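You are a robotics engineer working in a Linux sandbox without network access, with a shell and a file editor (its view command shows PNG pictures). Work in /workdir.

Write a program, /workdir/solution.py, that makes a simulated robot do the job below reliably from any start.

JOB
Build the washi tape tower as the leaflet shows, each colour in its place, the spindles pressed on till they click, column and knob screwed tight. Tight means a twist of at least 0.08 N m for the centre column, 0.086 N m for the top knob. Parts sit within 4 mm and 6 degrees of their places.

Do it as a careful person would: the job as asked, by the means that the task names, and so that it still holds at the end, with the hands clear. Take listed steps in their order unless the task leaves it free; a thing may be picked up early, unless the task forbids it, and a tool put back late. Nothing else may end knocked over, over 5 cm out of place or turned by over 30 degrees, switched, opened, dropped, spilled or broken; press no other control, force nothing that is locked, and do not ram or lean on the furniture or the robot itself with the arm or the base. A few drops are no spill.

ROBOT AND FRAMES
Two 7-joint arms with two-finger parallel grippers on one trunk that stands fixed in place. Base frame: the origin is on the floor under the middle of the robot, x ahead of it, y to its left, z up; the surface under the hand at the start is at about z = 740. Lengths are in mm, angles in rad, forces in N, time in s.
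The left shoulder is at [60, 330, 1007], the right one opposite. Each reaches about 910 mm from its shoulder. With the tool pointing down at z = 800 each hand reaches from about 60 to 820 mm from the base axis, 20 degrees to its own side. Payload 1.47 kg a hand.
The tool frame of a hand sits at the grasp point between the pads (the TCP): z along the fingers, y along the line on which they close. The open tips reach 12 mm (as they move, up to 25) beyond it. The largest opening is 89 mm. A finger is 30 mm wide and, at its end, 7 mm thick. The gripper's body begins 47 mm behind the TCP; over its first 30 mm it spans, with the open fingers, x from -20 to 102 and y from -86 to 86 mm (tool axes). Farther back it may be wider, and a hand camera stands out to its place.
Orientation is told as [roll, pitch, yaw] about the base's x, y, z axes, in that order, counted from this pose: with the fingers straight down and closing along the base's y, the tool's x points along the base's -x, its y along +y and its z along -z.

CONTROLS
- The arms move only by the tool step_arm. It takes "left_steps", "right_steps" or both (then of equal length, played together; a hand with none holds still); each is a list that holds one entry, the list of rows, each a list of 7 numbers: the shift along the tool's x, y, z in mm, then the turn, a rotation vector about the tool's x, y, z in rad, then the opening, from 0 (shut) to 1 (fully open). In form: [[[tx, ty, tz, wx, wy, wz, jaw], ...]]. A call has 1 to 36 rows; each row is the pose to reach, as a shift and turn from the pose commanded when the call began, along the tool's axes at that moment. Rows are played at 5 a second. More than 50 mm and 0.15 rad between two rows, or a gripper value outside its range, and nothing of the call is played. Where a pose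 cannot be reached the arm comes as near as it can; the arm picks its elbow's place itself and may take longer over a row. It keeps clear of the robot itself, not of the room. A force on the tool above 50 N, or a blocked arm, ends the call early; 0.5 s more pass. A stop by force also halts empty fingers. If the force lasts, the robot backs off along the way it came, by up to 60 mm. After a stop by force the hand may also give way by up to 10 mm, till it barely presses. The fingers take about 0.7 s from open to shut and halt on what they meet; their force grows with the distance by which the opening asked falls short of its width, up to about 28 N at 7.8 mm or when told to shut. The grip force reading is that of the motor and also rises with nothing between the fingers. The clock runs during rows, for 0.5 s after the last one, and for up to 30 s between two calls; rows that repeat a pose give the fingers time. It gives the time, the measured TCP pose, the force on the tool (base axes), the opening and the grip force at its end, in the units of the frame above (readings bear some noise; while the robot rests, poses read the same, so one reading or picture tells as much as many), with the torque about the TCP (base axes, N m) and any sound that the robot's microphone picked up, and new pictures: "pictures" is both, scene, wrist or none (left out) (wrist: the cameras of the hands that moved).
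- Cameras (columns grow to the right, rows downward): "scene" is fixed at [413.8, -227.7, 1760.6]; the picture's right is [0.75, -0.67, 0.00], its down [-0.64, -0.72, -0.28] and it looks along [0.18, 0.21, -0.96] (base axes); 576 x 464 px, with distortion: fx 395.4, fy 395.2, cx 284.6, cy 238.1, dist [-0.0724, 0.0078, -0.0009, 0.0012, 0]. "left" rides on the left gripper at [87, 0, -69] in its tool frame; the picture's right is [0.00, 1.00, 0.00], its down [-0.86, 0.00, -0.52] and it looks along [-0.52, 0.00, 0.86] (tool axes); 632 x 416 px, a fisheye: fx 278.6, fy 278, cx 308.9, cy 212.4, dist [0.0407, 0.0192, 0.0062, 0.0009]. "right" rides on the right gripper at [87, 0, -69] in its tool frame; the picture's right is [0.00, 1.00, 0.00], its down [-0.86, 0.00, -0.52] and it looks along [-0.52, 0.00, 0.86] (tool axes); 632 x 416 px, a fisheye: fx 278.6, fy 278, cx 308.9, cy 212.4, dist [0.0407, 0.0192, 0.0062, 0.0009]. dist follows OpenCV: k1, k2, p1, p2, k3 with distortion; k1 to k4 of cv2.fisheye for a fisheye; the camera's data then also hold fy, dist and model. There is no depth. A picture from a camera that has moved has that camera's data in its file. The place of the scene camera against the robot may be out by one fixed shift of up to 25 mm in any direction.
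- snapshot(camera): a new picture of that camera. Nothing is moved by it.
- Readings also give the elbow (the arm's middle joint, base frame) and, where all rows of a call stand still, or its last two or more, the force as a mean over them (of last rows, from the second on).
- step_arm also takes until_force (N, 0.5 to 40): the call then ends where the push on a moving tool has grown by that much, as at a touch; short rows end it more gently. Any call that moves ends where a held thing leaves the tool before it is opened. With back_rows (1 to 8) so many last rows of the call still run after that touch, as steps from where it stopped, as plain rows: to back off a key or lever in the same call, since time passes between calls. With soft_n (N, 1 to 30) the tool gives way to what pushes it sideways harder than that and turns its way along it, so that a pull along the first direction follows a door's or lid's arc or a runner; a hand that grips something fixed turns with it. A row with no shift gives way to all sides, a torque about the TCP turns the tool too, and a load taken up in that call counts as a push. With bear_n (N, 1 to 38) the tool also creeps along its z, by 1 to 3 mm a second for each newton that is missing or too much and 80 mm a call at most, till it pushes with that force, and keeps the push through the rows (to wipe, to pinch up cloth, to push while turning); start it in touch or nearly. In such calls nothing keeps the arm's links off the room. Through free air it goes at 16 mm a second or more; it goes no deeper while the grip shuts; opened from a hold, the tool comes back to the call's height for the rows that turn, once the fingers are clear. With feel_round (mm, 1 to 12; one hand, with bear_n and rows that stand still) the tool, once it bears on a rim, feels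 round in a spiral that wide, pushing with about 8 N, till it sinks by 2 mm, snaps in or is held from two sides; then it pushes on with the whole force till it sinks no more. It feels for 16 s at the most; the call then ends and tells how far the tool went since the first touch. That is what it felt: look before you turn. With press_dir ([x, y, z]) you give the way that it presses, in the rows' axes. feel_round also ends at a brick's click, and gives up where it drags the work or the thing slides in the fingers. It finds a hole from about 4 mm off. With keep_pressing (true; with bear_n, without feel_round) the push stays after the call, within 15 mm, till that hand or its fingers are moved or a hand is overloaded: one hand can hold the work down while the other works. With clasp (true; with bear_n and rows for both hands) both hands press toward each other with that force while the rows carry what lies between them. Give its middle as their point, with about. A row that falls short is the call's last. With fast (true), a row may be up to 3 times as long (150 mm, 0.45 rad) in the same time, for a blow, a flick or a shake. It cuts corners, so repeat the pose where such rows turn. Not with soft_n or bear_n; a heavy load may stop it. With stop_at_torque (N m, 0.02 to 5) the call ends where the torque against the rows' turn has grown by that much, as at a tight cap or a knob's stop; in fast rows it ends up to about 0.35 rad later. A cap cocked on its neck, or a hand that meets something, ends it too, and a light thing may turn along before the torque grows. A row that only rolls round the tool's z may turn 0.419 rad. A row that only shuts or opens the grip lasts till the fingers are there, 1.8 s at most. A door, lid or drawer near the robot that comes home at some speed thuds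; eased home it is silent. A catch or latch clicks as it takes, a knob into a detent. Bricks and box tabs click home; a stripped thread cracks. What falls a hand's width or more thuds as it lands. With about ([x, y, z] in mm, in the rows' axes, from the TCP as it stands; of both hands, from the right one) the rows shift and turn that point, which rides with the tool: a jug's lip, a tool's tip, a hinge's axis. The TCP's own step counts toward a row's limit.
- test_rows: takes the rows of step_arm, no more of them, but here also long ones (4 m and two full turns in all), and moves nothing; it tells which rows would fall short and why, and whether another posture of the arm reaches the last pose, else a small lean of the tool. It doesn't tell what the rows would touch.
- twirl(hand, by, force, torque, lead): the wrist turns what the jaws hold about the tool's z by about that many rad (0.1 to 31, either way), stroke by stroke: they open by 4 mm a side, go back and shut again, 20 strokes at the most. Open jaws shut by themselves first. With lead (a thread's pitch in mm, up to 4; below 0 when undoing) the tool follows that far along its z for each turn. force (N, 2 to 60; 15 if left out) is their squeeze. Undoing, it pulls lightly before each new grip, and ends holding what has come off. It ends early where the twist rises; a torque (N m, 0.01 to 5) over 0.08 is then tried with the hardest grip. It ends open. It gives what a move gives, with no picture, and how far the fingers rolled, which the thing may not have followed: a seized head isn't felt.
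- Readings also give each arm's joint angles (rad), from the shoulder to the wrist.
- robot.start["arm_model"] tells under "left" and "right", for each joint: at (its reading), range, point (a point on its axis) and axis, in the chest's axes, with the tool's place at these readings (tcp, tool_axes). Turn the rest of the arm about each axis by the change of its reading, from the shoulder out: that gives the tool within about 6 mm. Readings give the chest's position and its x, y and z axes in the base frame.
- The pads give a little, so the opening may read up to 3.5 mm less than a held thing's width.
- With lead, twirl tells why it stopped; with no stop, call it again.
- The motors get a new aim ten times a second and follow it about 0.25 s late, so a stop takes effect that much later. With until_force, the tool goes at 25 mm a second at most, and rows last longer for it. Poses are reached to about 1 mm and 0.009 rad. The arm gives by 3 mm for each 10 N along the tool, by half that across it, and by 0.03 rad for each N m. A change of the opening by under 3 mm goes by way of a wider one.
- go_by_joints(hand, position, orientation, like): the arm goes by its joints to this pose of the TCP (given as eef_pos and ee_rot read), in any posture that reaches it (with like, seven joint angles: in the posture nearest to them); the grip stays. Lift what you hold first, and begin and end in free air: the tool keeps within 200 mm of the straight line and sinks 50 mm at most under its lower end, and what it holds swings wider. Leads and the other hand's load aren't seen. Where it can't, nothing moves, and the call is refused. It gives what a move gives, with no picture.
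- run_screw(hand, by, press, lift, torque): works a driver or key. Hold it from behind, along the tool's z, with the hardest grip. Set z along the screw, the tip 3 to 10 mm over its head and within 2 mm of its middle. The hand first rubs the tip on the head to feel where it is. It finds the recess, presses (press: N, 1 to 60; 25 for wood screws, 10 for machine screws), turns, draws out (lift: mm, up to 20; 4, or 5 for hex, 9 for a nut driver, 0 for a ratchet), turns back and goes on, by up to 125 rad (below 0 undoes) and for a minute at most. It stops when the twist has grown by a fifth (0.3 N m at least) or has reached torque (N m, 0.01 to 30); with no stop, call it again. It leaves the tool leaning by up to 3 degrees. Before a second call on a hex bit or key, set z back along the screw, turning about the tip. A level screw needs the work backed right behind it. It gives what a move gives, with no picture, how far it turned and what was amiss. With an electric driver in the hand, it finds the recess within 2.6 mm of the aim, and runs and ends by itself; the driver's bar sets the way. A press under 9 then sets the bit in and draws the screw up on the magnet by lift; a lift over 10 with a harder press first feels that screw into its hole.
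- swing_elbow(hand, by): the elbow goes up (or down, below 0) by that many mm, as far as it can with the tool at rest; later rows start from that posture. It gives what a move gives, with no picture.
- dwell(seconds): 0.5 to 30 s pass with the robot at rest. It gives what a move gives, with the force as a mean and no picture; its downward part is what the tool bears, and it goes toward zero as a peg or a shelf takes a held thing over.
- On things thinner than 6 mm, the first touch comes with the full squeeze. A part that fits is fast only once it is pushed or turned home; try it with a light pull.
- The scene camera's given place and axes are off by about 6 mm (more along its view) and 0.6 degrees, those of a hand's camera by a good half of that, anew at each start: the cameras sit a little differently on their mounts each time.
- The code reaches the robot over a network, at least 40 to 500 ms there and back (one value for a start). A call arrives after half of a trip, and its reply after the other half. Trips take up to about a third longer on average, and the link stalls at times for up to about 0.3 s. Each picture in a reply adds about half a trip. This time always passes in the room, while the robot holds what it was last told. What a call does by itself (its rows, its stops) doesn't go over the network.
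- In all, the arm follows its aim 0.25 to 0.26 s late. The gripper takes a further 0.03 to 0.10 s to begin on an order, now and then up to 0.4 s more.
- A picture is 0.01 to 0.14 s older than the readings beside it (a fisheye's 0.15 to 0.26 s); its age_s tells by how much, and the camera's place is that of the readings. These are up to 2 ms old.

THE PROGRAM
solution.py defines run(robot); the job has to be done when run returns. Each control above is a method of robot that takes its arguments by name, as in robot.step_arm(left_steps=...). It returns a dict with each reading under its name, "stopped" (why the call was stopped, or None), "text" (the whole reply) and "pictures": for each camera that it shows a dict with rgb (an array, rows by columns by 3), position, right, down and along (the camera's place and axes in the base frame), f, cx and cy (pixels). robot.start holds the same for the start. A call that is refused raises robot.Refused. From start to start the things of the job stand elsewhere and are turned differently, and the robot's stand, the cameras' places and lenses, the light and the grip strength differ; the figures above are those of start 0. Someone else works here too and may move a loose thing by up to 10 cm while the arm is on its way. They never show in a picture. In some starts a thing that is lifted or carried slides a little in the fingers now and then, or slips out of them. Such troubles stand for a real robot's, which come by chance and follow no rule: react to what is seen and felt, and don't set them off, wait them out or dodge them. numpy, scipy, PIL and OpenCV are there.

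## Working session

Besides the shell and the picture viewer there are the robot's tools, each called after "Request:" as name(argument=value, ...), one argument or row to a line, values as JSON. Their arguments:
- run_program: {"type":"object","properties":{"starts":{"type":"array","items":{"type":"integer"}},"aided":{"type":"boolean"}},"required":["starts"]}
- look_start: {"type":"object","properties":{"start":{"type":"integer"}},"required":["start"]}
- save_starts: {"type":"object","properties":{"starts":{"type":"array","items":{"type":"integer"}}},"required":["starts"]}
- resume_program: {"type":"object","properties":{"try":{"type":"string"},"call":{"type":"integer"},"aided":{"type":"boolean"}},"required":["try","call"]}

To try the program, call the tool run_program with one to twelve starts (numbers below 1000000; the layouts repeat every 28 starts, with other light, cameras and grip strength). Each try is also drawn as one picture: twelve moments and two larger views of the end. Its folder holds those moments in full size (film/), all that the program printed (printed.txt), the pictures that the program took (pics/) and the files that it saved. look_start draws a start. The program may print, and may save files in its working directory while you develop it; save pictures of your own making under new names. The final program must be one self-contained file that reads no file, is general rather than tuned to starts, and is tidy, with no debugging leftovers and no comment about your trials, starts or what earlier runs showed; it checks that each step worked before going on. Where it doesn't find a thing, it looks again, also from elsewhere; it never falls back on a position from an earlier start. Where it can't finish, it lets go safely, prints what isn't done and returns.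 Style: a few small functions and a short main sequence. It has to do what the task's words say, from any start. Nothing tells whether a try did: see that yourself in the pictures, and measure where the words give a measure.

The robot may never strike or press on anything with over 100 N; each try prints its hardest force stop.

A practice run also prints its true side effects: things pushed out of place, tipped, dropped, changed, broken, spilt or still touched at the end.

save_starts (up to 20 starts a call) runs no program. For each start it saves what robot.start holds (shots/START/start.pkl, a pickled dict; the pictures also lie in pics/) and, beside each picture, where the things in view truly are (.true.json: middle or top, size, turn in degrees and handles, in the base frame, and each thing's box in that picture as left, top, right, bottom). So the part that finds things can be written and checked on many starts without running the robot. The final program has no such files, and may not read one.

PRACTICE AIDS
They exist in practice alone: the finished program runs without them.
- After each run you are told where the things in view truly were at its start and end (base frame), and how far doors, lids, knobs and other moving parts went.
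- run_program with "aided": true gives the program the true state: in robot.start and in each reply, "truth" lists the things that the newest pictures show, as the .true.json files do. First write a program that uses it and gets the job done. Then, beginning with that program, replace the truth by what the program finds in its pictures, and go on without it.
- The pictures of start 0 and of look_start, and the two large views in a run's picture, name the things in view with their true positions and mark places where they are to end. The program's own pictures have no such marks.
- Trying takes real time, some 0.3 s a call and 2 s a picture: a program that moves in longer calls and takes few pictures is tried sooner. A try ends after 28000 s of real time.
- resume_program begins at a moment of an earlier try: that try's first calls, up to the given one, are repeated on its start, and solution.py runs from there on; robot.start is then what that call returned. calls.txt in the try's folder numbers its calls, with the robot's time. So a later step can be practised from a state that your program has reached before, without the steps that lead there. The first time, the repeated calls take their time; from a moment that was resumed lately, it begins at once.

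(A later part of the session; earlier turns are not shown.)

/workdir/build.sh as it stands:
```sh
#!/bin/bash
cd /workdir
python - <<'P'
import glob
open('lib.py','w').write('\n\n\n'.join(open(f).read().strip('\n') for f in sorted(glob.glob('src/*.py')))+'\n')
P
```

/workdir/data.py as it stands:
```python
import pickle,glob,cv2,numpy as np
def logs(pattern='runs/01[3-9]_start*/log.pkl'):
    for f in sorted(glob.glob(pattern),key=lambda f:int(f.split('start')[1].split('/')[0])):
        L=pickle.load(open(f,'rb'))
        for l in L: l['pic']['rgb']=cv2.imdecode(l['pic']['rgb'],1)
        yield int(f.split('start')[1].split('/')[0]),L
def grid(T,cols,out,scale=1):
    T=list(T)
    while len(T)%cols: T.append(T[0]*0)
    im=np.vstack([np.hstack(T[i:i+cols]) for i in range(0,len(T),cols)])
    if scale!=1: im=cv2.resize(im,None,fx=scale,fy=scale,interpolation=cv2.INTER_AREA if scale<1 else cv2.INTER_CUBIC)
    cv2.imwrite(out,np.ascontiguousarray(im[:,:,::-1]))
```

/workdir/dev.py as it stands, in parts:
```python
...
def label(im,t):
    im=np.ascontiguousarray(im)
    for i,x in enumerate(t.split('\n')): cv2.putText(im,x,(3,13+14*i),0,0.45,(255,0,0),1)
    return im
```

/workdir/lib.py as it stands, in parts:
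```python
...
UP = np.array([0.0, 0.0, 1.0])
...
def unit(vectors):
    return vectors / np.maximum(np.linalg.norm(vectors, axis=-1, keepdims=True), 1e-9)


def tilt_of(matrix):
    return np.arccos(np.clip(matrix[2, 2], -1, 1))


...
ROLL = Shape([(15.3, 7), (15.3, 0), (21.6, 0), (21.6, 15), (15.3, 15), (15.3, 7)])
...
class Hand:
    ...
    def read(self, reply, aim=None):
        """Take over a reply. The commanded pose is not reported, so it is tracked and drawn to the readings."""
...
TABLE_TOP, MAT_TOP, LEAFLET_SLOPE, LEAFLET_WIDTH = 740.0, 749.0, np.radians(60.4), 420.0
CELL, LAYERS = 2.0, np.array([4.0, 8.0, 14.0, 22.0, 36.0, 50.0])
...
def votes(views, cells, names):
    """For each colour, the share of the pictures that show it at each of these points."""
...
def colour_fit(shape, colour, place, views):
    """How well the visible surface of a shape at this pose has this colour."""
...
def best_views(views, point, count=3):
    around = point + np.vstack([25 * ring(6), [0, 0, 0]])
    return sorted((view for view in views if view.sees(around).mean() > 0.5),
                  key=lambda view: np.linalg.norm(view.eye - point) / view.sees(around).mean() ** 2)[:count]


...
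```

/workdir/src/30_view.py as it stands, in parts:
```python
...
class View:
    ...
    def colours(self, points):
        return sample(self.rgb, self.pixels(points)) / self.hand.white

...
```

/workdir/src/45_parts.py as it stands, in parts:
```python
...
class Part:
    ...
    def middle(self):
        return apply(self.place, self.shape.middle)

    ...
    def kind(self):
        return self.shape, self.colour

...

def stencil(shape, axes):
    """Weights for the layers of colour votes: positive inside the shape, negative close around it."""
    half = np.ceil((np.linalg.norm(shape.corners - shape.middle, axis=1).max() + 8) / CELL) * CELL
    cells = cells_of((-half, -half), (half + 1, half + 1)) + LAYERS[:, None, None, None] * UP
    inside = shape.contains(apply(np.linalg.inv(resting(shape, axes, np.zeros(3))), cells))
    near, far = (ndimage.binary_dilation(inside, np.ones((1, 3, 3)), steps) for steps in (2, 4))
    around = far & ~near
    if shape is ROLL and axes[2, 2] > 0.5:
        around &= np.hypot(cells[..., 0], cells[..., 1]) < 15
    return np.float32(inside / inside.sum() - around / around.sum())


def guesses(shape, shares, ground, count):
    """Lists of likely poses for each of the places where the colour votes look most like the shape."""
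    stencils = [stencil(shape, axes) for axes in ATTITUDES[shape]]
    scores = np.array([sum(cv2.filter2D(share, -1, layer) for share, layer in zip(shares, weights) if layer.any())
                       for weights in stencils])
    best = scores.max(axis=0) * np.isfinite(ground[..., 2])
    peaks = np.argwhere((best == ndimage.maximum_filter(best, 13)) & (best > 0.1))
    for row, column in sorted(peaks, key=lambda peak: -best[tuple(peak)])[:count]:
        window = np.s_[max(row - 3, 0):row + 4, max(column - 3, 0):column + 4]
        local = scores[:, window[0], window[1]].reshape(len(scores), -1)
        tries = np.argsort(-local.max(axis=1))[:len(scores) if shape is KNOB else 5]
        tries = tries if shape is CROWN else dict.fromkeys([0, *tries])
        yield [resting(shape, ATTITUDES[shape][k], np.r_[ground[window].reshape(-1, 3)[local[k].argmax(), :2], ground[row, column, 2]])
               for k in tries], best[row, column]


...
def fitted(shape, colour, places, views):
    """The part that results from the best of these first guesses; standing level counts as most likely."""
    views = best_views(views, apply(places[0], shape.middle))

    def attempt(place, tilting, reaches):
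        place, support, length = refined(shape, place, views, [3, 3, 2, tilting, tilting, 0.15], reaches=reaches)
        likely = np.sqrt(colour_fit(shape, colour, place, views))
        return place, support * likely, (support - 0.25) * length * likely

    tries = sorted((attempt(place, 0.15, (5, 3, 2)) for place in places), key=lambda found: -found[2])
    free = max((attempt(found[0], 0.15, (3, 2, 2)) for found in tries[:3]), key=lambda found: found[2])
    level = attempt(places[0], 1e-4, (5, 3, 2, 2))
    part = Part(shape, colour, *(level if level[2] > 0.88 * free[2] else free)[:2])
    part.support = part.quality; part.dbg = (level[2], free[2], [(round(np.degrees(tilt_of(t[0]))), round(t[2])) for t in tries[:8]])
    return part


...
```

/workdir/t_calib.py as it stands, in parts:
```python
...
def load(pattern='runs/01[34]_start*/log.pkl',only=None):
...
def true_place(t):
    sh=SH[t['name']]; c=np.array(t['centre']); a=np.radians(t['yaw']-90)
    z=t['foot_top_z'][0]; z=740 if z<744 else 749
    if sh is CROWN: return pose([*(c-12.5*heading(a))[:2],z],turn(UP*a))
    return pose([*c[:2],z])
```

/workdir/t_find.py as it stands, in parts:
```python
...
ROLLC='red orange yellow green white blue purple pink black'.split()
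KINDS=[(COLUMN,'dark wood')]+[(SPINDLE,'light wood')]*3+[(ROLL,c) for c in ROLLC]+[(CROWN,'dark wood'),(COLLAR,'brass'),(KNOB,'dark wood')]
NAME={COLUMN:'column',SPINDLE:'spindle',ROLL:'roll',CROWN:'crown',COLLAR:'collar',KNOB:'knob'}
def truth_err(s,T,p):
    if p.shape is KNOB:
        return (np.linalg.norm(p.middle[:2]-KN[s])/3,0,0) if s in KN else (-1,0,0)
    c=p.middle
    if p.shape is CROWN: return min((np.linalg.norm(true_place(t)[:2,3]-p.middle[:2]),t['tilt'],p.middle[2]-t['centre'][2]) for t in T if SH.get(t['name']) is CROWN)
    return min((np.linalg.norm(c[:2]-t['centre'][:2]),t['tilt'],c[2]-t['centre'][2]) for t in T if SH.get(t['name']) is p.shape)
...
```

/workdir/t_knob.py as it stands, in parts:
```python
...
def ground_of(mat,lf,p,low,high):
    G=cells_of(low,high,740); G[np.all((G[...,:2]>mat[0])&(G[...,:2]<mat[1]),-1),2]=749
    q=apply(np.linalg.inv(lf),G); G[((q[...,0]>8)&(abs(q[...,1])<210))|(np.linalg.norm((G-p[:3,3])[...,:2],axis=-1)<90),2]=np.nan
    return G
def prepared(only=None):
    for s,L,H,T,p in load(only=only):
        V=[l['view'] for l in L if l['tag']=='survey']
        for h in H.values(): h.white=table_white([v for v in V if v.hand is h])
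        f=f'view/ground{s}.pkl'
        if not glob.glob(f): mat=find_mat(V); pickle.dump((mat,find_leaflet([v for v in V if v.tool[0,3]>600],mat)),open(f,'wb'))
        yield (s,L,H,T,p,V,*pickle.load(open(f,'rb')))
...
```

```bash
cd /workdir; cat dev.py t_find.py t_calib.py collect.py
```

```text
from lib import *
import lib, pickle, glob, time
from data import logs, grid
class FakeHand:
    def __init__(s,side): s.correction=np.zeros(10); s.side=side; s.white=None
def views_of(L):
    H={s:FakeHand(s) for s in('left','right')}
    for side,h in H.items():
        l=[l for l in L if l['side']==side][0]; p=l['pic']
        h.mount=np.linalg.inv(l['tool'])@pose(p['position'],turn(rotation_vector(np.column_stack([p[n] for n in('right','down','along')]))))
    for l in L:
        h=H[l['side']]; h.pose=l['tool']; h.width=l['width']; l['view']=View(l['pic'],h)
    return H
def truth_of(L):
    T={}
    for l in L:
        for t in l['truth']: T[(t['name'],*t['centre'])]=t
    out=[]
    for t in T.values():
        if not any(o['name']==t['name'] and np.linalg.norm(np.subtract(o['centre'],t['centre']))<6 for o in out): out.append(t)
    return out
def overlay(view,pieces,half,n=280,hiders=(),centre=None):
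    P=apply(pieces[0][1],pieces[0][0].middle) if centre is None else centre; d=unit(P-view.eye); r=unit(np.cross(d,UP)); u=np.cross(d,r)
    s=np.linspace(-half,half,n)
    im=cv2.remap(view.lens['rgb'],np.float32(view.pixels(P+s[None,:,None]*r+s[:,None,None]*u)),None,cv2.INTER_CUBIC)
    im=np.clip(im*(235/max(np.percentile(im,98),120)),0,255).astype(np.uint8)
    p,_,_=view.outline(pieces,hiders); q=p-view.eye; q=q*(np.linalg.norm(P-view.eye)/(q@d))[:,None]
    for a,b in zip(q@r,q@u): cv2.circle(im,(int(round((a+half)/2/half*(n-1))),int(round((b+half)/2/half*(n-1)))),1,(0,255,255),-1)
    return im
def label(im,t):
    im=np.ascontiguousarray(im)
    for i,x in enumerate(t.split('\n')): cv2.putText(im,x,(3,13+14*i),0,0.45,(255,0,0),1)
    return im
from t_calib import *
import sys
ROLLC='red orange yellow green white blue purple pink black'.split()
KINDS=[(COLUMN,'dark wood')]+[(SPINDLE,'light wood')]*3+[(ROLL,c) for c in ROLLC]+[(CROWN,'dark wood'),(COLLAR,'brass'),(KNOB,'dark wood')]
NAME={COLUMN:'column',SPINDLE:'spindle',ROLL:'roll',CROWN:'crown',COLLAR:'collar',KNOB:'knob'}
def truth_err(s,T,p):
    if p.shape is KNOB:
        return (np.linalg.norm(p.middle[:2]-KN[s])/3,0,0) if s in KN else (-1,0,0)
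    c=p.middle
    if p.shape is CROWN: return min((np.linalg.norm(true_place(t)[:2,3]-p.middle[:2]),t['tilt'],p.middle[2]-t['centre'][2]) for t in T if SH.get(t['name']) is CROWN)
    return min((np.linalg.norm(c[:2]-t['centre'][:2]),t['tilt'],c[2]-t['centre'][2]) for t in T if SH.get(t['name']) is p.shape)
if __name__=='__main__':
  for s,L,H,T,p in load(only=[int(a) for a in sys.argv[1:]]):
    V=[l['view'] for l in L if l['tag']=='survey']
    for h in H.values(): h.white=table_white([v for v in V if v.hand is h])
    t=time.time(); mat=find_mat(V); lf=find_leaflet([v for v in V if v.tool[0,3]>600],mat); t1=time.time()
    G=cells_of(mat[0]-(230,260),mat[1]+(130,260),740); G[np.all((G[...,:2]>mat[0])&(G[...,:2]<mat[1]),-1),2]=749
    q=apply(np.linalg.inv(lf),G); G[((q[...,0]>8)&(abs(q[...,1])<210))|(np.linalg.norm((G-p[:3,3])[...,:2],axis=-1)<90),2]=np.nan
    C=find_parts(V,KINDS,G); print('start',s,round(t1-t,1),round(time.time()-t1,1))
    for k in dict.fromkeys(KINDS):
        print(f'  {NAME[k[0]]:7s} {k[1][:6]:6s}',' | '.join('%s sc%.2f su%.2f q%.2f e%.1f dz%.1f t%d/%d'%('OK' if truth_err(s,T,c)[0]<5 else '--',c.score,c.support,c.quality,truth_err(s,T,c)[0],truth_err(s,T,c)[2],np.degrees(tilt_of(c.place)),truth_err(s,T,c)[1]) for c in C if c.kind==k))
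from dev import *
np.set_printoptions(suppress=True,linewidth=200)
def base_pieces(place): return [(BASE,place)]+[(PEG,place@pose(PEG_CIRCLE*heading(a)+UP*24)) for a in THIRDS]
def calibrate0(hand,views,place):
    back=np.linalg.inv(place); m=hand.mount
    def motion(c):
        for v in views: v.set_mount(m@nudge(c[6:]))
        return place@nudge(c)@back
    c,sup,_=align(base_pieces(place),views,motion,np.r_[5,5,.05,1e-4,1e-4,0.1,4,4,4,.01,.01,.01],reaches=(10,8,5,3,2,2,2))
    hand.mount=m@nudge(c[6:])
    return motion(c)@place,sup
def load(pattern='runs/01[34]_start*/log.pkl',only=None):
  done=set()
  for s,L in logs(pattern):
    if s in done or (only and s not in only): continue
    done.add(s)
    H=views_of(L); T=truth_of(L); b=[t for t in T if 'base' in t['name']][0]
    p0=pose([*b['centre'][:2],749],turn(UP*np.radians(b['yaw']-90)))
    for side,h in H.items():
        V=[l['view'] for l in L if l['side']==side and l['tag'] in('survey','calib')]
        del V[4]
        p,sup=calibrate0(h,V,p0)
    for l in L: l['view'].set_mount(l['view'].hand.mount); l['view'].mask_gripper()
    yield s,L,H,T,p
KN={6:(811,57),4:(830,130),9:(667,-339),23:(792,-105),1:(479,-94),2:(655,-349),5:(643,-12),8:(566,-13),10:(641,-438),19:(749,-115),24:(540,-46)}
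SH={'new washi roll':ROLL,'three-armed crown':CROWN,'brass collar':COLLAR,'centre column':COLUMN,'tape spindle':SPINDLE}
def true_place(t):
    sh=SH[t['name']]; c=np.array(t['centre']); a=np.radians(t['yaw']-90)
    z=t['foot_top_z'][0]; z=740 if z<744 else 749
    if sh is CROWN: return pose([*(c-12.5*heading(a))[:2],z],turn(UP*a))
    return pose([*c[:2],z])

def load(path):
    c=json.load(open(path.replace('.png','.json')))
    for k in ('position','right','down','along','dist'): c[k]=np.array(c[k],float)
    c['rgb']=cv2.imread(path)[:,:,::-1].copy()
    return c
def project(c,P):
    P=np.asarray(P,float); d=P-c['position']
    x,y,z=d@c['right'],d@c['down'],d@c['along']
    k=c['dist']
    if c['model']=='fisheye':
        r=np.hypot(x,y)+1e-9; t=np.arctan2(r,z); t2=t*t
        s=t*(1+t2*(k[0]+t2*(k[1]+t2*(k[2]+t2*k[3]))))/r
        u,v=x*s,y*s
    else:
        x,y=x/z,y/z; r2=x*x+y*y; s=1+r2*(k[0]+r2*(k[1]+r2*k[4]))
        u=x*s+2*k[2]*x*y+k[3]*(r2+2*x*x); v=y*s+k[2]*(r2+2*y*y)+2*k[3]*x*y
    return np.stack([c['cx']+c['f']*u,c['cy']+c['fy']*v],-1)
def ortho(c,x0,x1,y0,y1,z,res=1.0,slope=0):
    xs=np.arange(x1,x0,-res); ys=np.arange(y1,y0,-res)
    X,Y=np.meshgrid(xs,ys,indexing='ij')
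    uv=project(c,np.stack([X,Y,z+slope*(X-x0)],-1)).astype(np.float32)
    return cv2.remap(c['rgb'],uv[...,0],uv[...,1],cv2.INTER_CUBIC)
import pickle
def run(robot):
    H={s:Hand(robot,s) for s in('left','right')}; log=[]; known={}
    rng=np.random.default_rng(int(robot.start['left_eef_pos'][0]*10))
    def shot(h,goals,tag,opening=88.9):
        ok=h.move(*goals,picture=True,opening=opening)
        if not ok:
            print('short',tag,[l for l in h.reply['text'].split('\n') if 'short' in l or 'stopped' in l],h.reply[h.side+'_joint angles'])
        r=h.reply if h.side in h.reply['pictures'] else robot.snapshot(camera=h.side)
        log.append(dict(tag=tag,side=h.side,tool=h.pose,width=h.width,pic=r['pictures'][h.side],truth=r['truth'],joints=h.reply[h.side+'_joint angles']))
        for t in r['truth']: known[(t['name'],*[round(x/20) for x in t['centre']])]=t
    def park(h): h.move(pose([*h.pose[:2,3],990],h.pose[:3,:3]),h.reaching_out([430,h.sign*340,1000]))
    for h in H.values(): shot(h,[h.reaching_out([480,h.sign*340,1000],0.25)],'survey')
    for h in H.values():
        s=h.sign
        shot(h,[h.reaching_out([690,s*330,980],0.5)],'survey')
        shot(h,[h.reaching_out([660,s*90,980],0.5)],'survey')
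        shot(h,[h.reaching_out([480,s*90,1000],0.25)],'survey')
        B=np.array([t['centre'] for t in known.values() if 'base' in t['name']][0]); B[2]=880
        d=B-h.shoulder; d[2]=0; B=B-unit(d)*max(0,np.linalg.norm(d)-640)
        shot(h,[h.reaching_out(B+[0,0,40],0,-s*2.0),h.reaching_out(B,0,-s*2.0)],'calib')
        shot(h,[h.reaching_out(B,0,0)],'calib')
        shot(h,[h.reaching_out(B,0,s*2.0)],'calib')
        park(h)
    C=[]
    for l in log:
        if l['tag']!='survey': continue
        o=ortho(l['pic'],300,880,-520,480,758).astype(float); g=np.percentile(o.sum(2),85)
        m=(o.sum(2)<0.45*g)&(o[...,0]>1.3*o[...,1])&(o[...,0]<2.1*o[...,1])&(o[...,2]<o[...,1])&(o.sum(2)>0.1*g)
        m=cv2.morphologyEx(m.astype(np.uint8),cv2.MORPH_CLOSE,np.ones((5,5))); m=cv2.morphologyEx(m,cv2.MORPH_OPEN,np.ones((13,13)))
        for st,c in list(zip(*cv2.connectedComponentsWithStats(m)[2:]))[1:]:
            p=np.array([880-c[1],480-c[0]])
            if 300<st[4]<1100 and all(np.linalg.norm(p-t['centre'][:2])>(55 if 'crown' in t['name'] else 30) for t in known.values()): C.append(p)
    if C:
        C=np.array(C); D=np.linalg.norm(C[:,None]-C,axis=2)<12; k=C[D[np.argmax(D.sum(1)-C[:,0]/2000)]].mean(0)
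        known['k']=dict(name='knob',centre=[*k,758],tilt=0,foot_top_z=[740,775]); print('knob',k.round())
    for h in H.values():
        th=[t for t in known.values() if (t['centre'][1]>-10)==(h.sign>0) and 'base' not in t['name']]
        flat=[t for t in th if 'roll' in t['name'] and t['tilt']==0]; rng.shuffle(flat)
        th=[t for t in th if not any(t is f for f in flat[(2 if h.sign>0 else 0):])]
        for t in sorted(th,key=lambda t:t['centre'][0]):
            c=np.array(t['centre']); spin=rng.uniform(-1.6,1.6)
            for lean in (0,.2,.4,.6,.75):
                z=unit(h.reaching_out(c,lean)[:3,2]); p=c-z*((850 if t['foot_top_z'][1]<800 else 865)-c[2])/-z[2]
                g=h.reaching_out(p,lean,spin*(1-lean))
                if h.slack(g)>12: break
            shot(h,[shifted(h.pose,[0,0,max(0,890-h.pose[2,3])]),shifted(g,[0,0,30]),g],'close '+t['name'],60)
        park(h)
    for l in log:
        l['pic']=dict(l['pic']); l['pic']['rgb']=cv2.imencode('.png',l['pic']['rgb'])[1]
    pickle.dump(log,open('log.pkl','wb'))
```

```bash
cd /workdir && ./build.sh && (time python t_find.py 1 6 ) 2>&1 | cut -c1-260; cat t_knob.py t_ground.py
```

```text
start 1 2.1 14.7
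  column  dark w OK sc0.46 su0.52 q0.52 e0.4 dz0.8 t0/0 | -- sc0.37 su0.21 q0.21 e13.3 dz-10.1 t0/0 | -- sc0.34 su0.13 q0.13 e333.2 dz-31.7 t88/0
  spindle light  OK sc0.50 su0.55 q0.55 e0.7 dz-0.3 t0/0 | -- sc0.48 su0.34 q0.34 e5.6 dz-1.1 t11/0 | OK sc0.42 su0.43 q0.43 e0.5 dz-0.5 t90/90 | -- sc0.19 su0.19 q0.19 e486.5 dz1.8 t90/90 | -- sc0.16 su0.15 q0.15 e193.6 dz-15.2 t77/0
  roll    red    OK sc0.34 su0.47 q0.47 e0.2 dz1.7 t0/0 | -- sc0.12 su0.03 q0.03 e34.0 dz5.1 t15/0 | -- sc0.11 su0.05 q0.05 e52.8 dz6.7 t17/0
  roll    orange OK sc0.42 su0.59 q0.59 e0.5 dz0.9 t0/0 | -- sc0.13 su0.07 q0.07 e35.7 dz6.9 t13/0 | -- sc0.12 su0.15 q0.15 e76.6 dz16.4 t90/0
  roll    yellow OK sc0.47 su0.63 q0.63 e0.4 dz1.2 t0/0 | -- sc0.14 su0.06 q0.06 e36.2 dz2.3 t6/0
  roll    green  OK sc0.32 su0.55 q0.55 e0.6 dz1.6 t0/0
  roll    white  OK sc0.47 su0.53 q0.53 e0.2 dz0.0 t0/0 | -- sc0.40 su0.03 q0.03 e295.4 dz-0.5 t16/19 | -- sc0.38 su0.03 q0.03 e318.2 dz-0.6 t17/19
  roll    blue   OK sc0.39 su0.53 q0.53 e0.9 dz0.2 t0/0 | -- sc0.11 su0.06 q0.06 e37.9 dz-2.3 t17/0 | -- sc0.10 su0.06 q0.06 e39.3 dz-1.1 t10/0
  roll    purple OK sc0.36 su0.45 q0.45 e1.1 dz-0.4 t0/0 | -- sc0.11 su0.04 q0.04 e34.8 dz6.0 t14/0
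  roll    pink   OK sc0.33 su0.54 q0.54 e0.6 dz0.3 t20/20 | -- sc0.15 su0.06 q0.06 e33.4 dz11.2 t24/20 | -- sc0.12 su0.05 q0.05 e38.0 dz6.9 t87/20
  roll    black  -- sc0.22 su0.15 q0.15 e81.4 dz14.6 t9/0 | -- sc0.17 su0.09 q0.09 e288.4 dz16.0 t13/0 | -- sc0.17 su0.09 q0.09 e281.5 dz8.1 t21/0
  crown   dark w OK sc0.50 su0.47 q0.47 e0.2 dz0.8 t0/0 | -- sc0.18 su0.08 q0.08 e247.6 dz-10.8 t4/0 | -- sc0.16 su0.05 q0.05 e255.1 dz1.0 t1/0
  collar  brass  OK sc0.63 su0.64 q0.64 e0.4 dz0.5 t0/0 | -- sc0.22 su0.16 q0.16 e208.8 dz18.6 t83/0 | -- sc0.19 su0.15 q0.15 e191.9 dz18.3 t90/0
  knob    dark w OK sc0.52 su0.50 q0.50 e0.8 dz0.0 t0/0 | -- sc0.41 su0.21 q0.21 e111.9 dz0.0 t163/0 | -- sc0.35 su0.20 q0.20 e94.9 dz0.0 t117/0
start 6 1.6 16.1
  column  dark w OK sc0.46 su0.51 q0.51 e0.4 dz0.6 t0/0 | -- sc0.34 su0.19 q0.19 e206.1 dz-30.0 t86/0 | -- sc0.33 su0.17 q0.17 e234.8 dz-31.7 t92/0
  spindle light  OK sc0.52 su0.65 q0.65 e0.2 dz0.6 t0/0 | OK sc0.51 su0.66 q0.66 e0.6 dz-0.4 t0/0 | OK sc0.51 su0.60 q0.60 e0.3 dz-0.5 t0/0 | -- sc0.19 su0.19 q0.19 e374.2 dz-28.3 t86/0 | -- sc0.17 su0.21 q0.21 e368.3 dz-25.5 t84/0
  roll    red    OK sc0.35 su0.56 q0.56 e0.3 dz0.4 t0/0 | -- sc0.12 su0.04 q0.04 e85.3 dz7.0 t22/0
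  roll    orange OK sc0.41 su0.57 q0.57 e0.2 dz0.7 t0/0 | -- sc0.12 su0.06 q0.06 e36.4 dz7.2 t20/0 | -- sc0.10 su0.04 q0.04 e33.6 dz7.2 t20/0
  roll    yellow OK sc0.41 su0.65 q0.65 e0.2 dz0.8 t0/0 | -- sc0.14 su0.06 q0.06 e100.0 dz13.8 t96/0 | -- sc0.13 su0.05 q0.05 e36.0 dz6.9 t8/0
  roll    green  OK sc0.42 su0.54 q0.54 e0.6 dz0.6 t0/0 | -- sc0.10 su0.05 q0.05 e36.3 dz6.5 t22/0
  roll    white  OK sc0.56 su0.58 q0.58 e0.2 dz-0.4 t0/0 | -- sc0.42 su0.00 q0.00 e203.2 dz0.5 t0/0 | -- sc0.38 su0.17 q0.17 e9.6 dz-0.5 t6/0
  roll    blue   OK sc0.41 su0.58 q0.58 e0.5 dz0.3 t0/0 | -- sc0.13 su0.08 q0.08 e37.5 dz-0.7 t13/0 | -- sc0.10 su0.07 q0.07 e34.7 dz1.3 t7/0
  roll    purple OK sc0.34 su0.55 q0.55 e0.8 dz0.1 t0/0 | -- sc0.10 su0.05 q0.05 e36.8 dz6.5 t14/0
  roll    pink   OK sc0.33 su0.55 q0.55 e0.6 dz-0.2 t15/15 | -- sc0.18 su0.06 q0.06 e34.3 dz2.8 t0/15 | -- sc0.12 su0.05 q0.05 e35.5 dz8.6 t89/15
  roll    black  -- sc0.15 su0.10 q0.10 e10.0 dz2.6 t10/0 | -- sc0.14 su0.19 q0.19 e7.1 dz0.3 t0/0 | -- sc0.14 su0.08 q0.08 e278.3 dz9.2 t23/15
  crown   dark w OK sc0.50 su0.53 q0.53 e0.2 dz0.7 t0/0 | -- sc0.13 su0.07 q0.07 e320.5 dz-8.6 t6/0 | -- sc0.12 su0.09 q0.09 e353.5 dz-7.4 t1/0
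  collar  brass  OK sc0.57 su0.70 q0.70 e0.4 dz1.1 t0/0 | -- sc0.21 su0.16 q0.16 e192.2 dz10.1 t75/0 | -- sc0.21 su0.16 q0.16 e198.9 dz9.0 t35/0
  knob    dark w OK sc0.48 su0.50 q0.50 e0.9 dz0.0 t127/0 | -- sc0.40 su0.21 q0.21 e120.3 dz0.0 t85/0 | -- sc0.32 su0.23 q0.23 e118.5 dz0.0 t128/0

real	0m38.848s
user	0m38.450s
sys	0m1.392s
from t_find import *
def ground_of(mat,lf,p,low,high):
    G=cells_of(low,high,740); G[np.all((G[...,:2]>mat[0])&(G[...,:2]<mat[1]),-1),2]=749
    q=apply(np.linalg.inv(lf),G); G[((q[...,0]>8)&(abs(q[...,1])<210))|(np.linalg.norm((G-p[:3,3])[...,:2],axis=-1)<90),2]=np.nan
    return G
def prepared(only=None):
    for s,L,H,T,p in load(only=only):
        V=[l['view'] for l in L if l['tag']=='survey']
        for h in H.values(): h.white=table_white([v for v in V if v.hand is h])
        f=f'view/ground{s}.pkl'
        if not glob.glob(f): mat=find_mat(V); pickle.dump((mat,find_leaflet([v for v in V if v.tool[0,3]>600],mat)),open(f,'wb'))
        yield (s,L,H,T,p,V,*pickle.load(open(f,'rb')))
if __name__=='__main__':
  I=[]
  for s,L,H,T,p,V,mat,lf in prepared(only=list(KN)):
    P=np.array([*KN[s],758.]); G=ground_of(mat,lf,p,P[:2]-70,P[:2]+70); C=best_views([l['view'] for l in L],P,2)
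    for VV in(V,C[:1],C):
        k=max(find_parts(VV,[(KNOB,'dark wood')],G),key=lambda k:k.quality)
        print(s,len(VV),k.middle.round(1),k.place[:3,2].round(2),round(k.quality,2),np.round(k.dbg[:2]),k.dbg[2])
    I+=[label(overlay(v,[(KNOB,k.place)],24),f'{s} t{np.degrees(tilt_of(k.place)):.0f} q{k.quality:.2f} z{k.middle[2]:.1f}') for v in C]
  grid(I,6,'view/a.png')
from t_calib import *
I=[]
for s,L,H,T,p in load():
    V=[l['view'] for l in L if l['tag']=='survey']
    for h in H.values(): h.white=table_white([v for v in V if v.hand is h])
    t=time.time(); mat=find_mat(V); t1=time.time(); lf=find_leaflet([v for v in V if v.tool[0,3]>600],mat); t2=time.time(); b=find_base(V); t3=time.time()
    print(s,mat,mat[1]-mat[0],'leaflet',lf[:2,3].round(),np.degrees(rotation_vector(lf[:3,:3])[2]).round(1),'base',(b-p)[:2,3].round(1),np.degrees(rotation_vector(b[:3,:3]@p[:3,:3].T)[2]).round(1),np.diff([t,t1,t2,t3]).round(1))
    v=V[3 if s%2 else 6]; im=v.lens['rgb'].copy(); rise=np.array([np.cos(LEAFLET_SLOPE),0,np.sin(LEAFLET_SLOPE)])
    P=apply(lf,subdivided([rise*300+[0,215,0],[0,215,0],[0,-215,0],rise*300-[0,215,0]],8))
    (a,b_),(c,d)=mat; P=np.vstack([P,subdivided([[a,b_,749],[a,d,749],[c,d,749],[c,b_,749],[a,b_,749]],10)])
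    for q in v.pixels(P): cv2.circle(im,tuple(np.rint(q).astype(int)),1,(255,0,0),-1)
    I.append(im[::-1,::-1])
grid(I[:12],3,'view/a.png',0.9)
```

```bash
cd /workdir && cat > t_bw.py <<'E'
from t_knob import *
I=[]
for s,L,H,T,p,V,mat,lf in prepared():
    R=[t for t in T if 'roll' in t['name']]
    C=[]
    for t in R:
        pl=true_place(t); vs=best_views(V,pl[:3,3]+[0,0,7],3)
        C.append([colour_fit(ROLL,c,pl,vs) for c in ROLLC])
    C=np.array(C); r,c=linear_sum_assignment(-C)
    print(s,len(R),' '.join('%s %.2f/%.2f'%(ROLLC[j][:3],C[i,j],np.sort(C[i])[-2]) for i,j in sorted(zip(r,c),key=lambda a:a[1])))
    for i,j in zip(r,c):
        if ROLLC[j] in('black','white'):
            pl=true_place(R[i]); v=best_views(V,pl[:3,3]+[0,0,7],1)[0]
            P=pl[:3,3]+[0,0,7]; d=unit(P-v.eye); rr=unit(np.cross(d,UP)); u=np.cross(d,rr); ss=np.linspace(-45,45,180)
            im=np.uint8(np.clip(v.colours(P+ss[None,:,None]*rr+ss[:,None,None]*u)*220,0,255)); I.append(label(im,f'{s} {ROLLC[j]}'))
grid(I,8,'view/a.png')
E
python t_bw.py
```

```text
1 9 red 0.53/0.05 ora 0.68/0.06 yel 0.70/0.07 gre 0.59/0.01 whi 0.47/0.13 blu 0.73/0.00 pur 0.50/0.02 pin 0.52/0.06 bla 0.41/0.03
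2 9 red 0.60/0.02 ora 0.65/0.06 yel 0.67/0.07 gre 0.53/0.00 whi 0.60/0.12 blu 0.74/0.00 pur 0.69/0.02 pin 0.72/0.04 bla 0.58/0.03
4 9 red 0.60/0.01 ora 0.65/0.07 yel 0.65/0.08 gre 0.46/0.02 whi 0.51/0.14 blu 0.75/0.00 pur 0.59/0.02 pin 0.54/0.06 bla 0.67/0.03
5 9 red 0.37/0.05 ora 0.64/0.07 yel 0.65/0.06 gre 0.62/0.00 whi 0.32/0.13 blu 0.54/0.02 pur 0.67/0.02 pin 0.71/0.07 bla 0.53/0.03
6 9 red 0.61/0.02 ora 0.55/0.06 yel 0.67/0.08 gre 0.60/0.00 whi 0.60/0.12 blu 0.71/0.00 pur 0.55/0.02 pin 0.56/0.06 bla 0.44/0.03
8 9 red 0.43/0.05 ora 0.61/0.05 yel 0.62/0.07 gre 0.58/0.01 whi 0.55/0.13 blu 0.67/0.01 pur 0.73/0.02 pin 0.62/0.05 bla 0.49/0.05
9 9 red 0.52/0.06 ora 0.66/0.06 yel 0.76/0.09 gre 0.55/0.00 whi 0.54/0.12 blu 0.74/0.00 pur 0.65/0.02 pin 0.63/0.05 bla 0.63/0.04
10 9 red 0.47/0.06 ora 0.63/0.05 yel 0.65/0.06 gre 0.54/0.00 whi 0.47/0.12 blu 0.75/0.00 pur 0.60/0.04 pin 0.76/0.05 bla 0.58/0.04
12 9 red 0.63/0.02 ora 0.56/0.06 yel 0.57/0.08 gre 0.35/0.03 whi 0.40/0.12 blu 0.55/0.01 pur 0.59/0.03 pin 0.73/0.04 bla 0.50/0.04
19 9 red 0.60/0.02 ora 0.60/0.06 yel 0.46/0.08 gre 0.63/0.00 whi 0.54/0.11 blu 0.65/0.00 pur 0.68/0.02 pin 0.69/0.04 bla 0.44/0.04
21 9 red 0.57/0.02 ora 0.55/0.05 yel 0.68/0.06 gre 0.52/0.01 whi 0.54/0.13 blu 0.64/0.01 pur 0.67/0.02 pin 0.64/0.03 bla 0.61/0.03
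23 9 red 0.55/0.01 ora 0.64/0.05 yel 0.66/0.09 gre 0.42/0.03 whi 0.32/0.14 blu 0.61/0.01 pur 0.61/0.01 pin 0.70/0.05 bla 0.60/0.04
24 9 red 0.44/0.03 ora 0.61/0.05 yel 0.52/0.07 gre 0.66/0.00 whi 0.32/0.14 blu 0.73/0.00 pur 0.61/0.02 pin 0.73/0.05 bla 0.58/0.04
```

View /workdir/view/a.png

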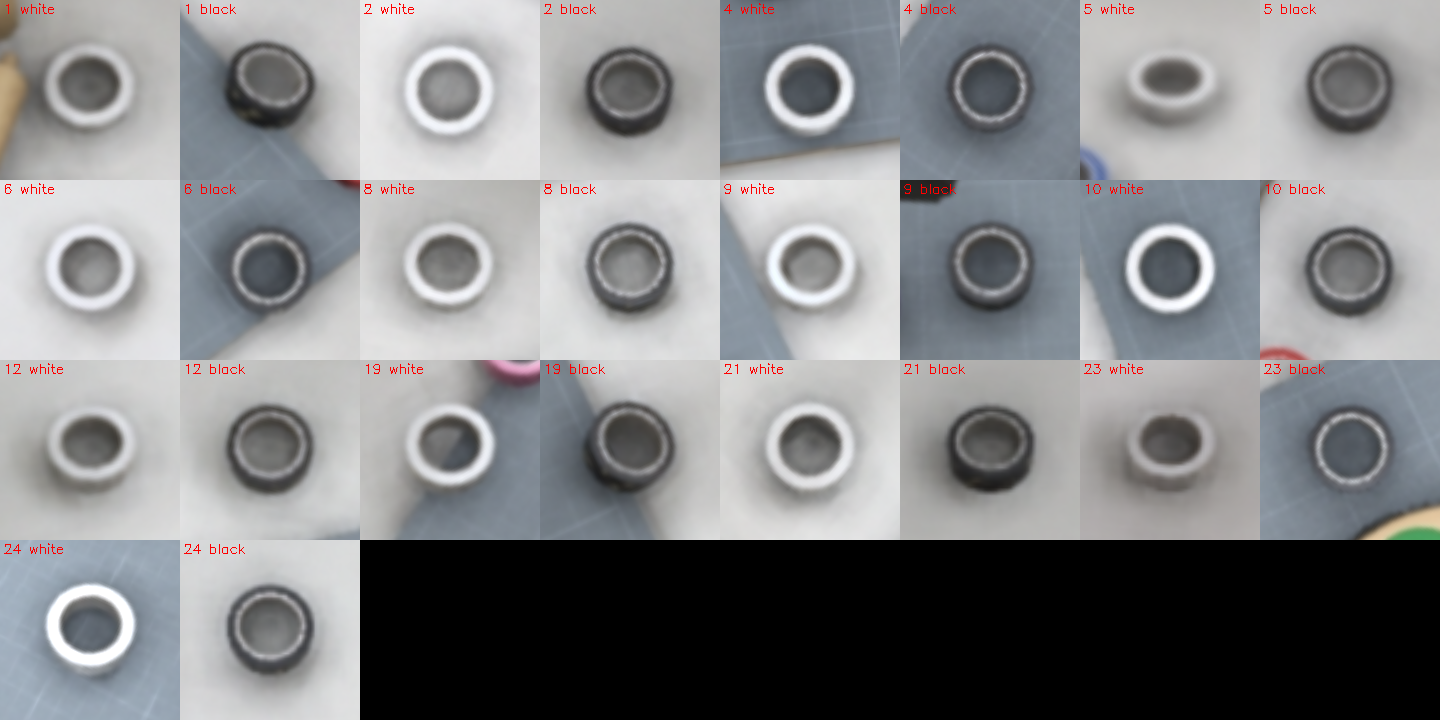

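```bash
cd /workdir
python - <<'E'
import json,glob,numpy as np
for s in range(28):
    T=[]
    for f in glob.glob(f'shots/{s}/**/*.true.json',recursive=True):
        j=json.load(open(f)); T+= j if isinstance(j,list) else j.get('things',[])
    b=[t for t in T if 'base' in t['name']][0]['centre']
    print(s,b,[round(np.hypot(b[0]-60,b[1]-y)) for y in(330,-330)],end=' | ')
E
cat solution.py | tail -30; ls runs; python -c "
import pickle;d=pickle.load(open('shots/0/start.pkl','rb'));print(d.keys());print([ (j['range']) for j in d['arm_model']['left']['joints']] if 'joints' in d['arm_model']['left'] else d['arm_model']['left'])"
```

```text
0 [632.0, -39.0, 767.0] [681, 642] | 1 [632.0, 11.0, 767.0] [655, 666] | 2 [624.0, -86.0, 767.0] [701, 615] | 3 [632.0, 11.0, 767.0] [655, 666] | 4 [632.0, -39.0, 767.0] [681, 642] | 5 [632.0, -139.0, 767.0] [740, 603] | 6 [632.0, 11.0, 767.0] [655, 666] | 7 [632.0, -39.0, 767.0] [681, 642] | 8 [632.0, -139.0, 767.0] [740, 603] | 9 [682.0, 11.0, 767.0] [699, 709] | 10 [638.0, -47.0, 767.0] [690, 644] | 11 [632.0, -89.0, 767.0] [709, 621] | 12 [650.0, 98.0, 767.0] [634, 729] | 13 [632.0, -89.0, 767.0] [709, 621] | 14 [632.0, -39.0, 767.0] [681, 642] | 15 [611.0, -19.0, 767.0] [652, 633] | 16 [632.0, -39.0, 767.0] [681, 642] | 17 [603.0, 70.0, 767.0] [602, 674] | 18 [629.0, -96.0, 767.0] [711, 615] | 19 [626.0, 44.0, 767.0] [634, 678] | 20 [682.0, -89.0, 767.0] [750, 667] | 21 [632.0, 11.0, 767.0] [655, 666] | 22 [632.0, -89.0, 767.0] [709, 621] | 23 [632.0, -39.0, 767.0] [681, 642] | 24 [682.0, 61.0, 767.0] [678, 735] | 25 [632.0, -39.0, 767.0] [681, 642] | 26 [632.0, 11.0, 767.0] [655, 666] | 27 [632.0, 11.0, 767.0] [655, 666] | 
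def run(robot):
    for side in ('right','left'):
        h=Hand(robot,side); s=h.sign
        def gbj(g):
            p,lean,spin=h.split(g)
            like=[-s*h.azimuth(p),0.2,0,1.8,0,1.0,s*spin]
            t=h.reply['time_s']
            try:
                r=robot.go_by_joints(hand=side,position=list(map(float,p)),orientation=list(map(float,Rotation.from_matrix(g[:3,:3]@POINTING_DOWN).as_euler('xyz'))),like=list(map(float,like)))
            except robot.Refused as e:
                print('refused',e); return
            h.read(r,g); print('gbj',p,round(spin,2),'dt',round(r['time_s']-t,1),'err',(h.pose-g)[:3,3].round(1),np.round(r[side+'_joint angles'],2),r[side+'_elbow'],r['stopped'],h.arrived)
        def mv(g):
            t=h.reply['time_s'];h.move(g); r=h.reply
            print('mv ',g[:3,3],'dt',round(r['time_s']-t,1),'err',(h.pose-g)[:3,3].round(1),np.round(r[side+'_joint angles'],2),r[side+'_elbow'])
        gbj(h.reaching_out([480,s*340,1000],0.25))
        if side=='right':
            print(h.reply['text'])
            mv(h.reaching_out([690,s*330,980],0.5))
            mv(h.reaching_out([400,s*90,980],0.0))
            gbj(h.reaching_out([400,s*90,980],0.0,2.8))
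            mv(h.reaching_out([620,0,930],0.0,2.8))
            gbj(h.reaching_out([620,0,930],0.0,-2.8))
            mv(h.reaching_out([350,s*400,930],0.0,-2.8))
            gbj(h.compose([450,s*300,950],np.array([0.8,0,0]),1.0))
            gbj(h.compose([450,s*300,950],np.array([-0.8,0,0]),1.0))
            gbj(h.compose([450,s*300,950],np.array([0,0.8,0]),1.0))
            gbj(h.compose([450,s*300,950],np.array([0,-0.8,0]),1.0))
            gbj(h.reaching_out([330,s*330,1000]))
003_start0
004_start0
005_start0
006_start0
007_start0
008_start0
009_start0
010_start0
011_start0
012_start0
013_start21
013_start4
014_start1
014_start10
014_start12
014_start19
014_start2
014_start23
014_start24
014_start4
014_start5
014_start6
014_start8
014_start9
015_start1
016_start1
017_start0
dict_keys(['stopped', 'text', 'time_s', 'left_eef_pos', 'left_ee_rot', 'left_force', 'left_moment', 'left_width', 'left_grasp_force', 'left_joint angles', 'left_elbow', 'right_eef_pos', 'right_ee_rot', 'right_force', 'right_moment', 'right_width', 'right_grasp_force', 'right_joint angles', 'right_elbow', 'chest position', 'chest axes', 'pictures', 'arm_model'])
{'at': [0.65659, -0.39776, -0.28728, 2.22111, -0.11397, 1.30516, -2.72044], 'range': [[-3.05433, 3.05433], [-2.02458, 2.05949], [-3.05433, 3.05433], [-0.05236, 3.15905], [-3.05433, 3.05433], [-1.65806, 3.10669], [-3.05433, 3.05433]], 'point': [[60.0, 330.0, 0.0], [60.0, 330.0, 0.0], [-29.9, 399.3, 270.1], [15.9, 382.7, 289.6], [339.7, 247.6, 274.0], [339.7, 247.6, 274.0], [409.0, 216.5, 177.0]], 'axis': [[0.0, 0.0, -1.0], [0.6104, 0.7921, 0.0], [0.3068, -0.2365, -0.9219], [0.3785, 0.9191, -0.1098], [-0.8808, 0.3941, 0.2625], [0.4084, 0.9128, 0.0], [0.0001, 0.0, 1.0]], 'slides': [False, False, False, False, False, False, False], 'tcp': [409.0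, 216.5, 27.2], 'tool_axes': [[-1.0, -0.0005, 0.0001], [-0.0005, 1.0, 0.0], [-0.0001, 0.0, -1.0]]}
```

```bash
cd /workdir && grep -h -i -A12 "twirl\|rolled" runs/009_start0/printed.txt | cut -c1-420 | head -50; cat runs/009_start0/calls.txt | tail -5 | cut -c1-200
```

```text
p=[626.7, -39.2, 881.0] F=[0.1, 0.1, -0.1] w=44.3  ['fingers rolled: 19.722', 'strokes: 7']
[([627.0, -38.0, 842.0], -83.0, 0, [838.0, 847.0])] [([627.0, -39.0, 767.0], -95.0, 0, [749.0, 784.0])]
229 385.5 s step_arm
230 386.9 s step_arm
231 449.4 s twirl
232 450.4 s step_arm
233 451.4 s step_arm
```

```bash
cd /workdir && python - <<'E'
s=open('src/45_parts.py').read()
s=s.replace('''def stencil(shape, axes):
    """Weights for the layers of colour votes: positive inside the shape, negative close around it."""''','''def stencil(shape, axes, pale):
    """Weights for the layers of colour votes: positive inside the shape, negative close around it.

    A roll as pale as the table stands out only against its hole, the others against what is outside."""''')
s=s.replace('''        around &= np.hypot(cells[..., 0], cells[..., 1]) < 15
''','''        around &= (np.hypot(cells[..., 0], cells[..., 1]) < 15) == pale
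''')
s=s.replace('def guesses(shape, shares, ground, count):','def guesses(shape, colour, shares, ground, count):')
s=s.replace('stencil(shape, axes) for axes in','stencil(shape, axes, colour == "white") for axes in')
s=s.replace("               for k in tries], best[row, column]","               for k in tries]")
i=s.index('    part = Part(shape, colour, *(level')
s=s[:i]+'''    return Part(shape, colour, *(level if level[2] > 0.88 * free[2] else free)[:2])


def find_parts(views, kinds, ground, known=()):
    """Look for parts of these kinds (shape, colour) that rest on the ground, apart from the known ones."""
    shares = votes(views, np.nan_to_num(ground, nan=TABLE_TOP) + LAYERS[:, None, None, None] * UP, list({kind[1] for kind in kinds}))
    found, ground = [], ground.copy()
    for shape, colour in sorted(dict.fromkeys(kinds), key=lambda kind: (kind[1] in ("white", "black"), -kind[0].radius - kind[0].height)):
        wanted = kinds.count((shape, colour))
        for part in [*known, *found]:
            ground[np.linalg.norm((ground - part.middle)[..., :2], axis=-1) < 20, 2] = np.nan
        candidates = [fitted(shape, colour, places, views) for places in guesses(shape, colour, shares[colour], ground, wanted + 2)]
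        for part in sorted(candidates, key=lambda part: -part.quality):
            if DEBUG: print('      cand', colour, part.middle.round(), round(part.quality, 2), round(np.degrees(tilt_of(part.place))))
            if wanted and part.quality > 0.24 and not any(map(part.overlaps, [*known, *found])):
                found.append(part)
                wanted -= 1
    return found

DEBUG = False
'''
open('src/45_parts.py','w').write(s)
E
./build.sh
cat > t_find2.py <<'E'
from t_knob import *
import os
lib.DEBUG=bool(os.environ.get('D'))
for s,L,H,T,p,V,mat,lf in prepared(only=[int(a) for a in sys.argv[1:]]):
    t=time.time(); G=ground_of(mat,lf,p,mat[0]-(230,260),mat[1]+(130,260))
    C=find_parts(V,KINDS,G); E=[truth_err(s,T,c) for c in C]
    print(s,'n',len(C),'t%.0f'%(time.time()-t),'minq %.2f'%min(c.quality for c in C),'missing',[(NAME[k[0]],k[1]) for k in set(KINDS) if KINDS.count(k)>[c.kind for c in C].count(k)],
      ['%s %s q%.2f e%.1f dz%.1f t%d/%d'%(NAME[c.shape],c.colour,c.quality,e[0],e[2],np.degrees(tilt_of(c.place)),e[1]) for c,e in zip(C,E) if e[0]>2 or abs(e[2])>2.5 or c.quality<0.33 or abs(np.degrees(tilt_of(c.place))-e[1])>5],flush=True)
E
(OMP_NUM_THREADS=1 python t_find2.py 1 2 4 5 6 8 > /tmp/a.txt 2>&1 &  OMP_NUM_THREADS=1 python t_find2.py 9 10 12 19 21 23 24 > /tmp/b.txt 2>&1; wait; cat /tmp/a.txt /tmp/b.txt)
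```

```text
1 n 16 t19 minq 0.34 missing [] ['spindle light wood q0.34 e5.6 dz-1.1 t11/0']
2 n 16 t18 minq 0.37 missing [] ['knob dark wood q0.52 e0.7 dz0.0 t13/0', 'roll green q0.41 e1.4 dz4.9 t11/0']
4 n 16 t18 minq 0.51 missing [] ['knob dark wood q0.53 e7.1 dz0.0 t122/0']
5 n 16 t16 minq 0.39 missing [] []
6 n 16 t17 minq 0.41 missing [] ['knob dark wood q0.50 e0.9 dz0.0 t127/0']
8 n 16 t16 minq 0.40 missing [] ['roll yellow q0.50 e2.1 dz5.2 t0/0', 'crown dark wood q0.62 e1.1 dz2.6 t0/0']
9 n 16 t17 minq 0.47 missing [] ['knob dark wood q0.53 e1.5 dz0.0 t179/0']
10 n 16 t19 minq 0.34 missing [] ['spindle light wood q0.34 e6.3 dz-5.2 t0/0']
12 n 16 t19 minq 0.42 missing [] ['roll green q0.44 e0.5 dz-2.7 t16/20']
19 n 16 t19 minq 0.43 missing [] []
21 n 16 t17 minq 0.45 missing [] []
23 n 15 t18 minq 0.36 missing [('roll', 'white')] ['spindle light wood q0.36 e4.4 dz-1.1 t8/0', 'knob dark wood q0.38 e2.1 dz0.0 t78/0']
24 n 15 t17 minq 0.44 missing [('roll', 'white')] ['knob dark wood q0.50 e2.1 dz0.0 t0/0']
```

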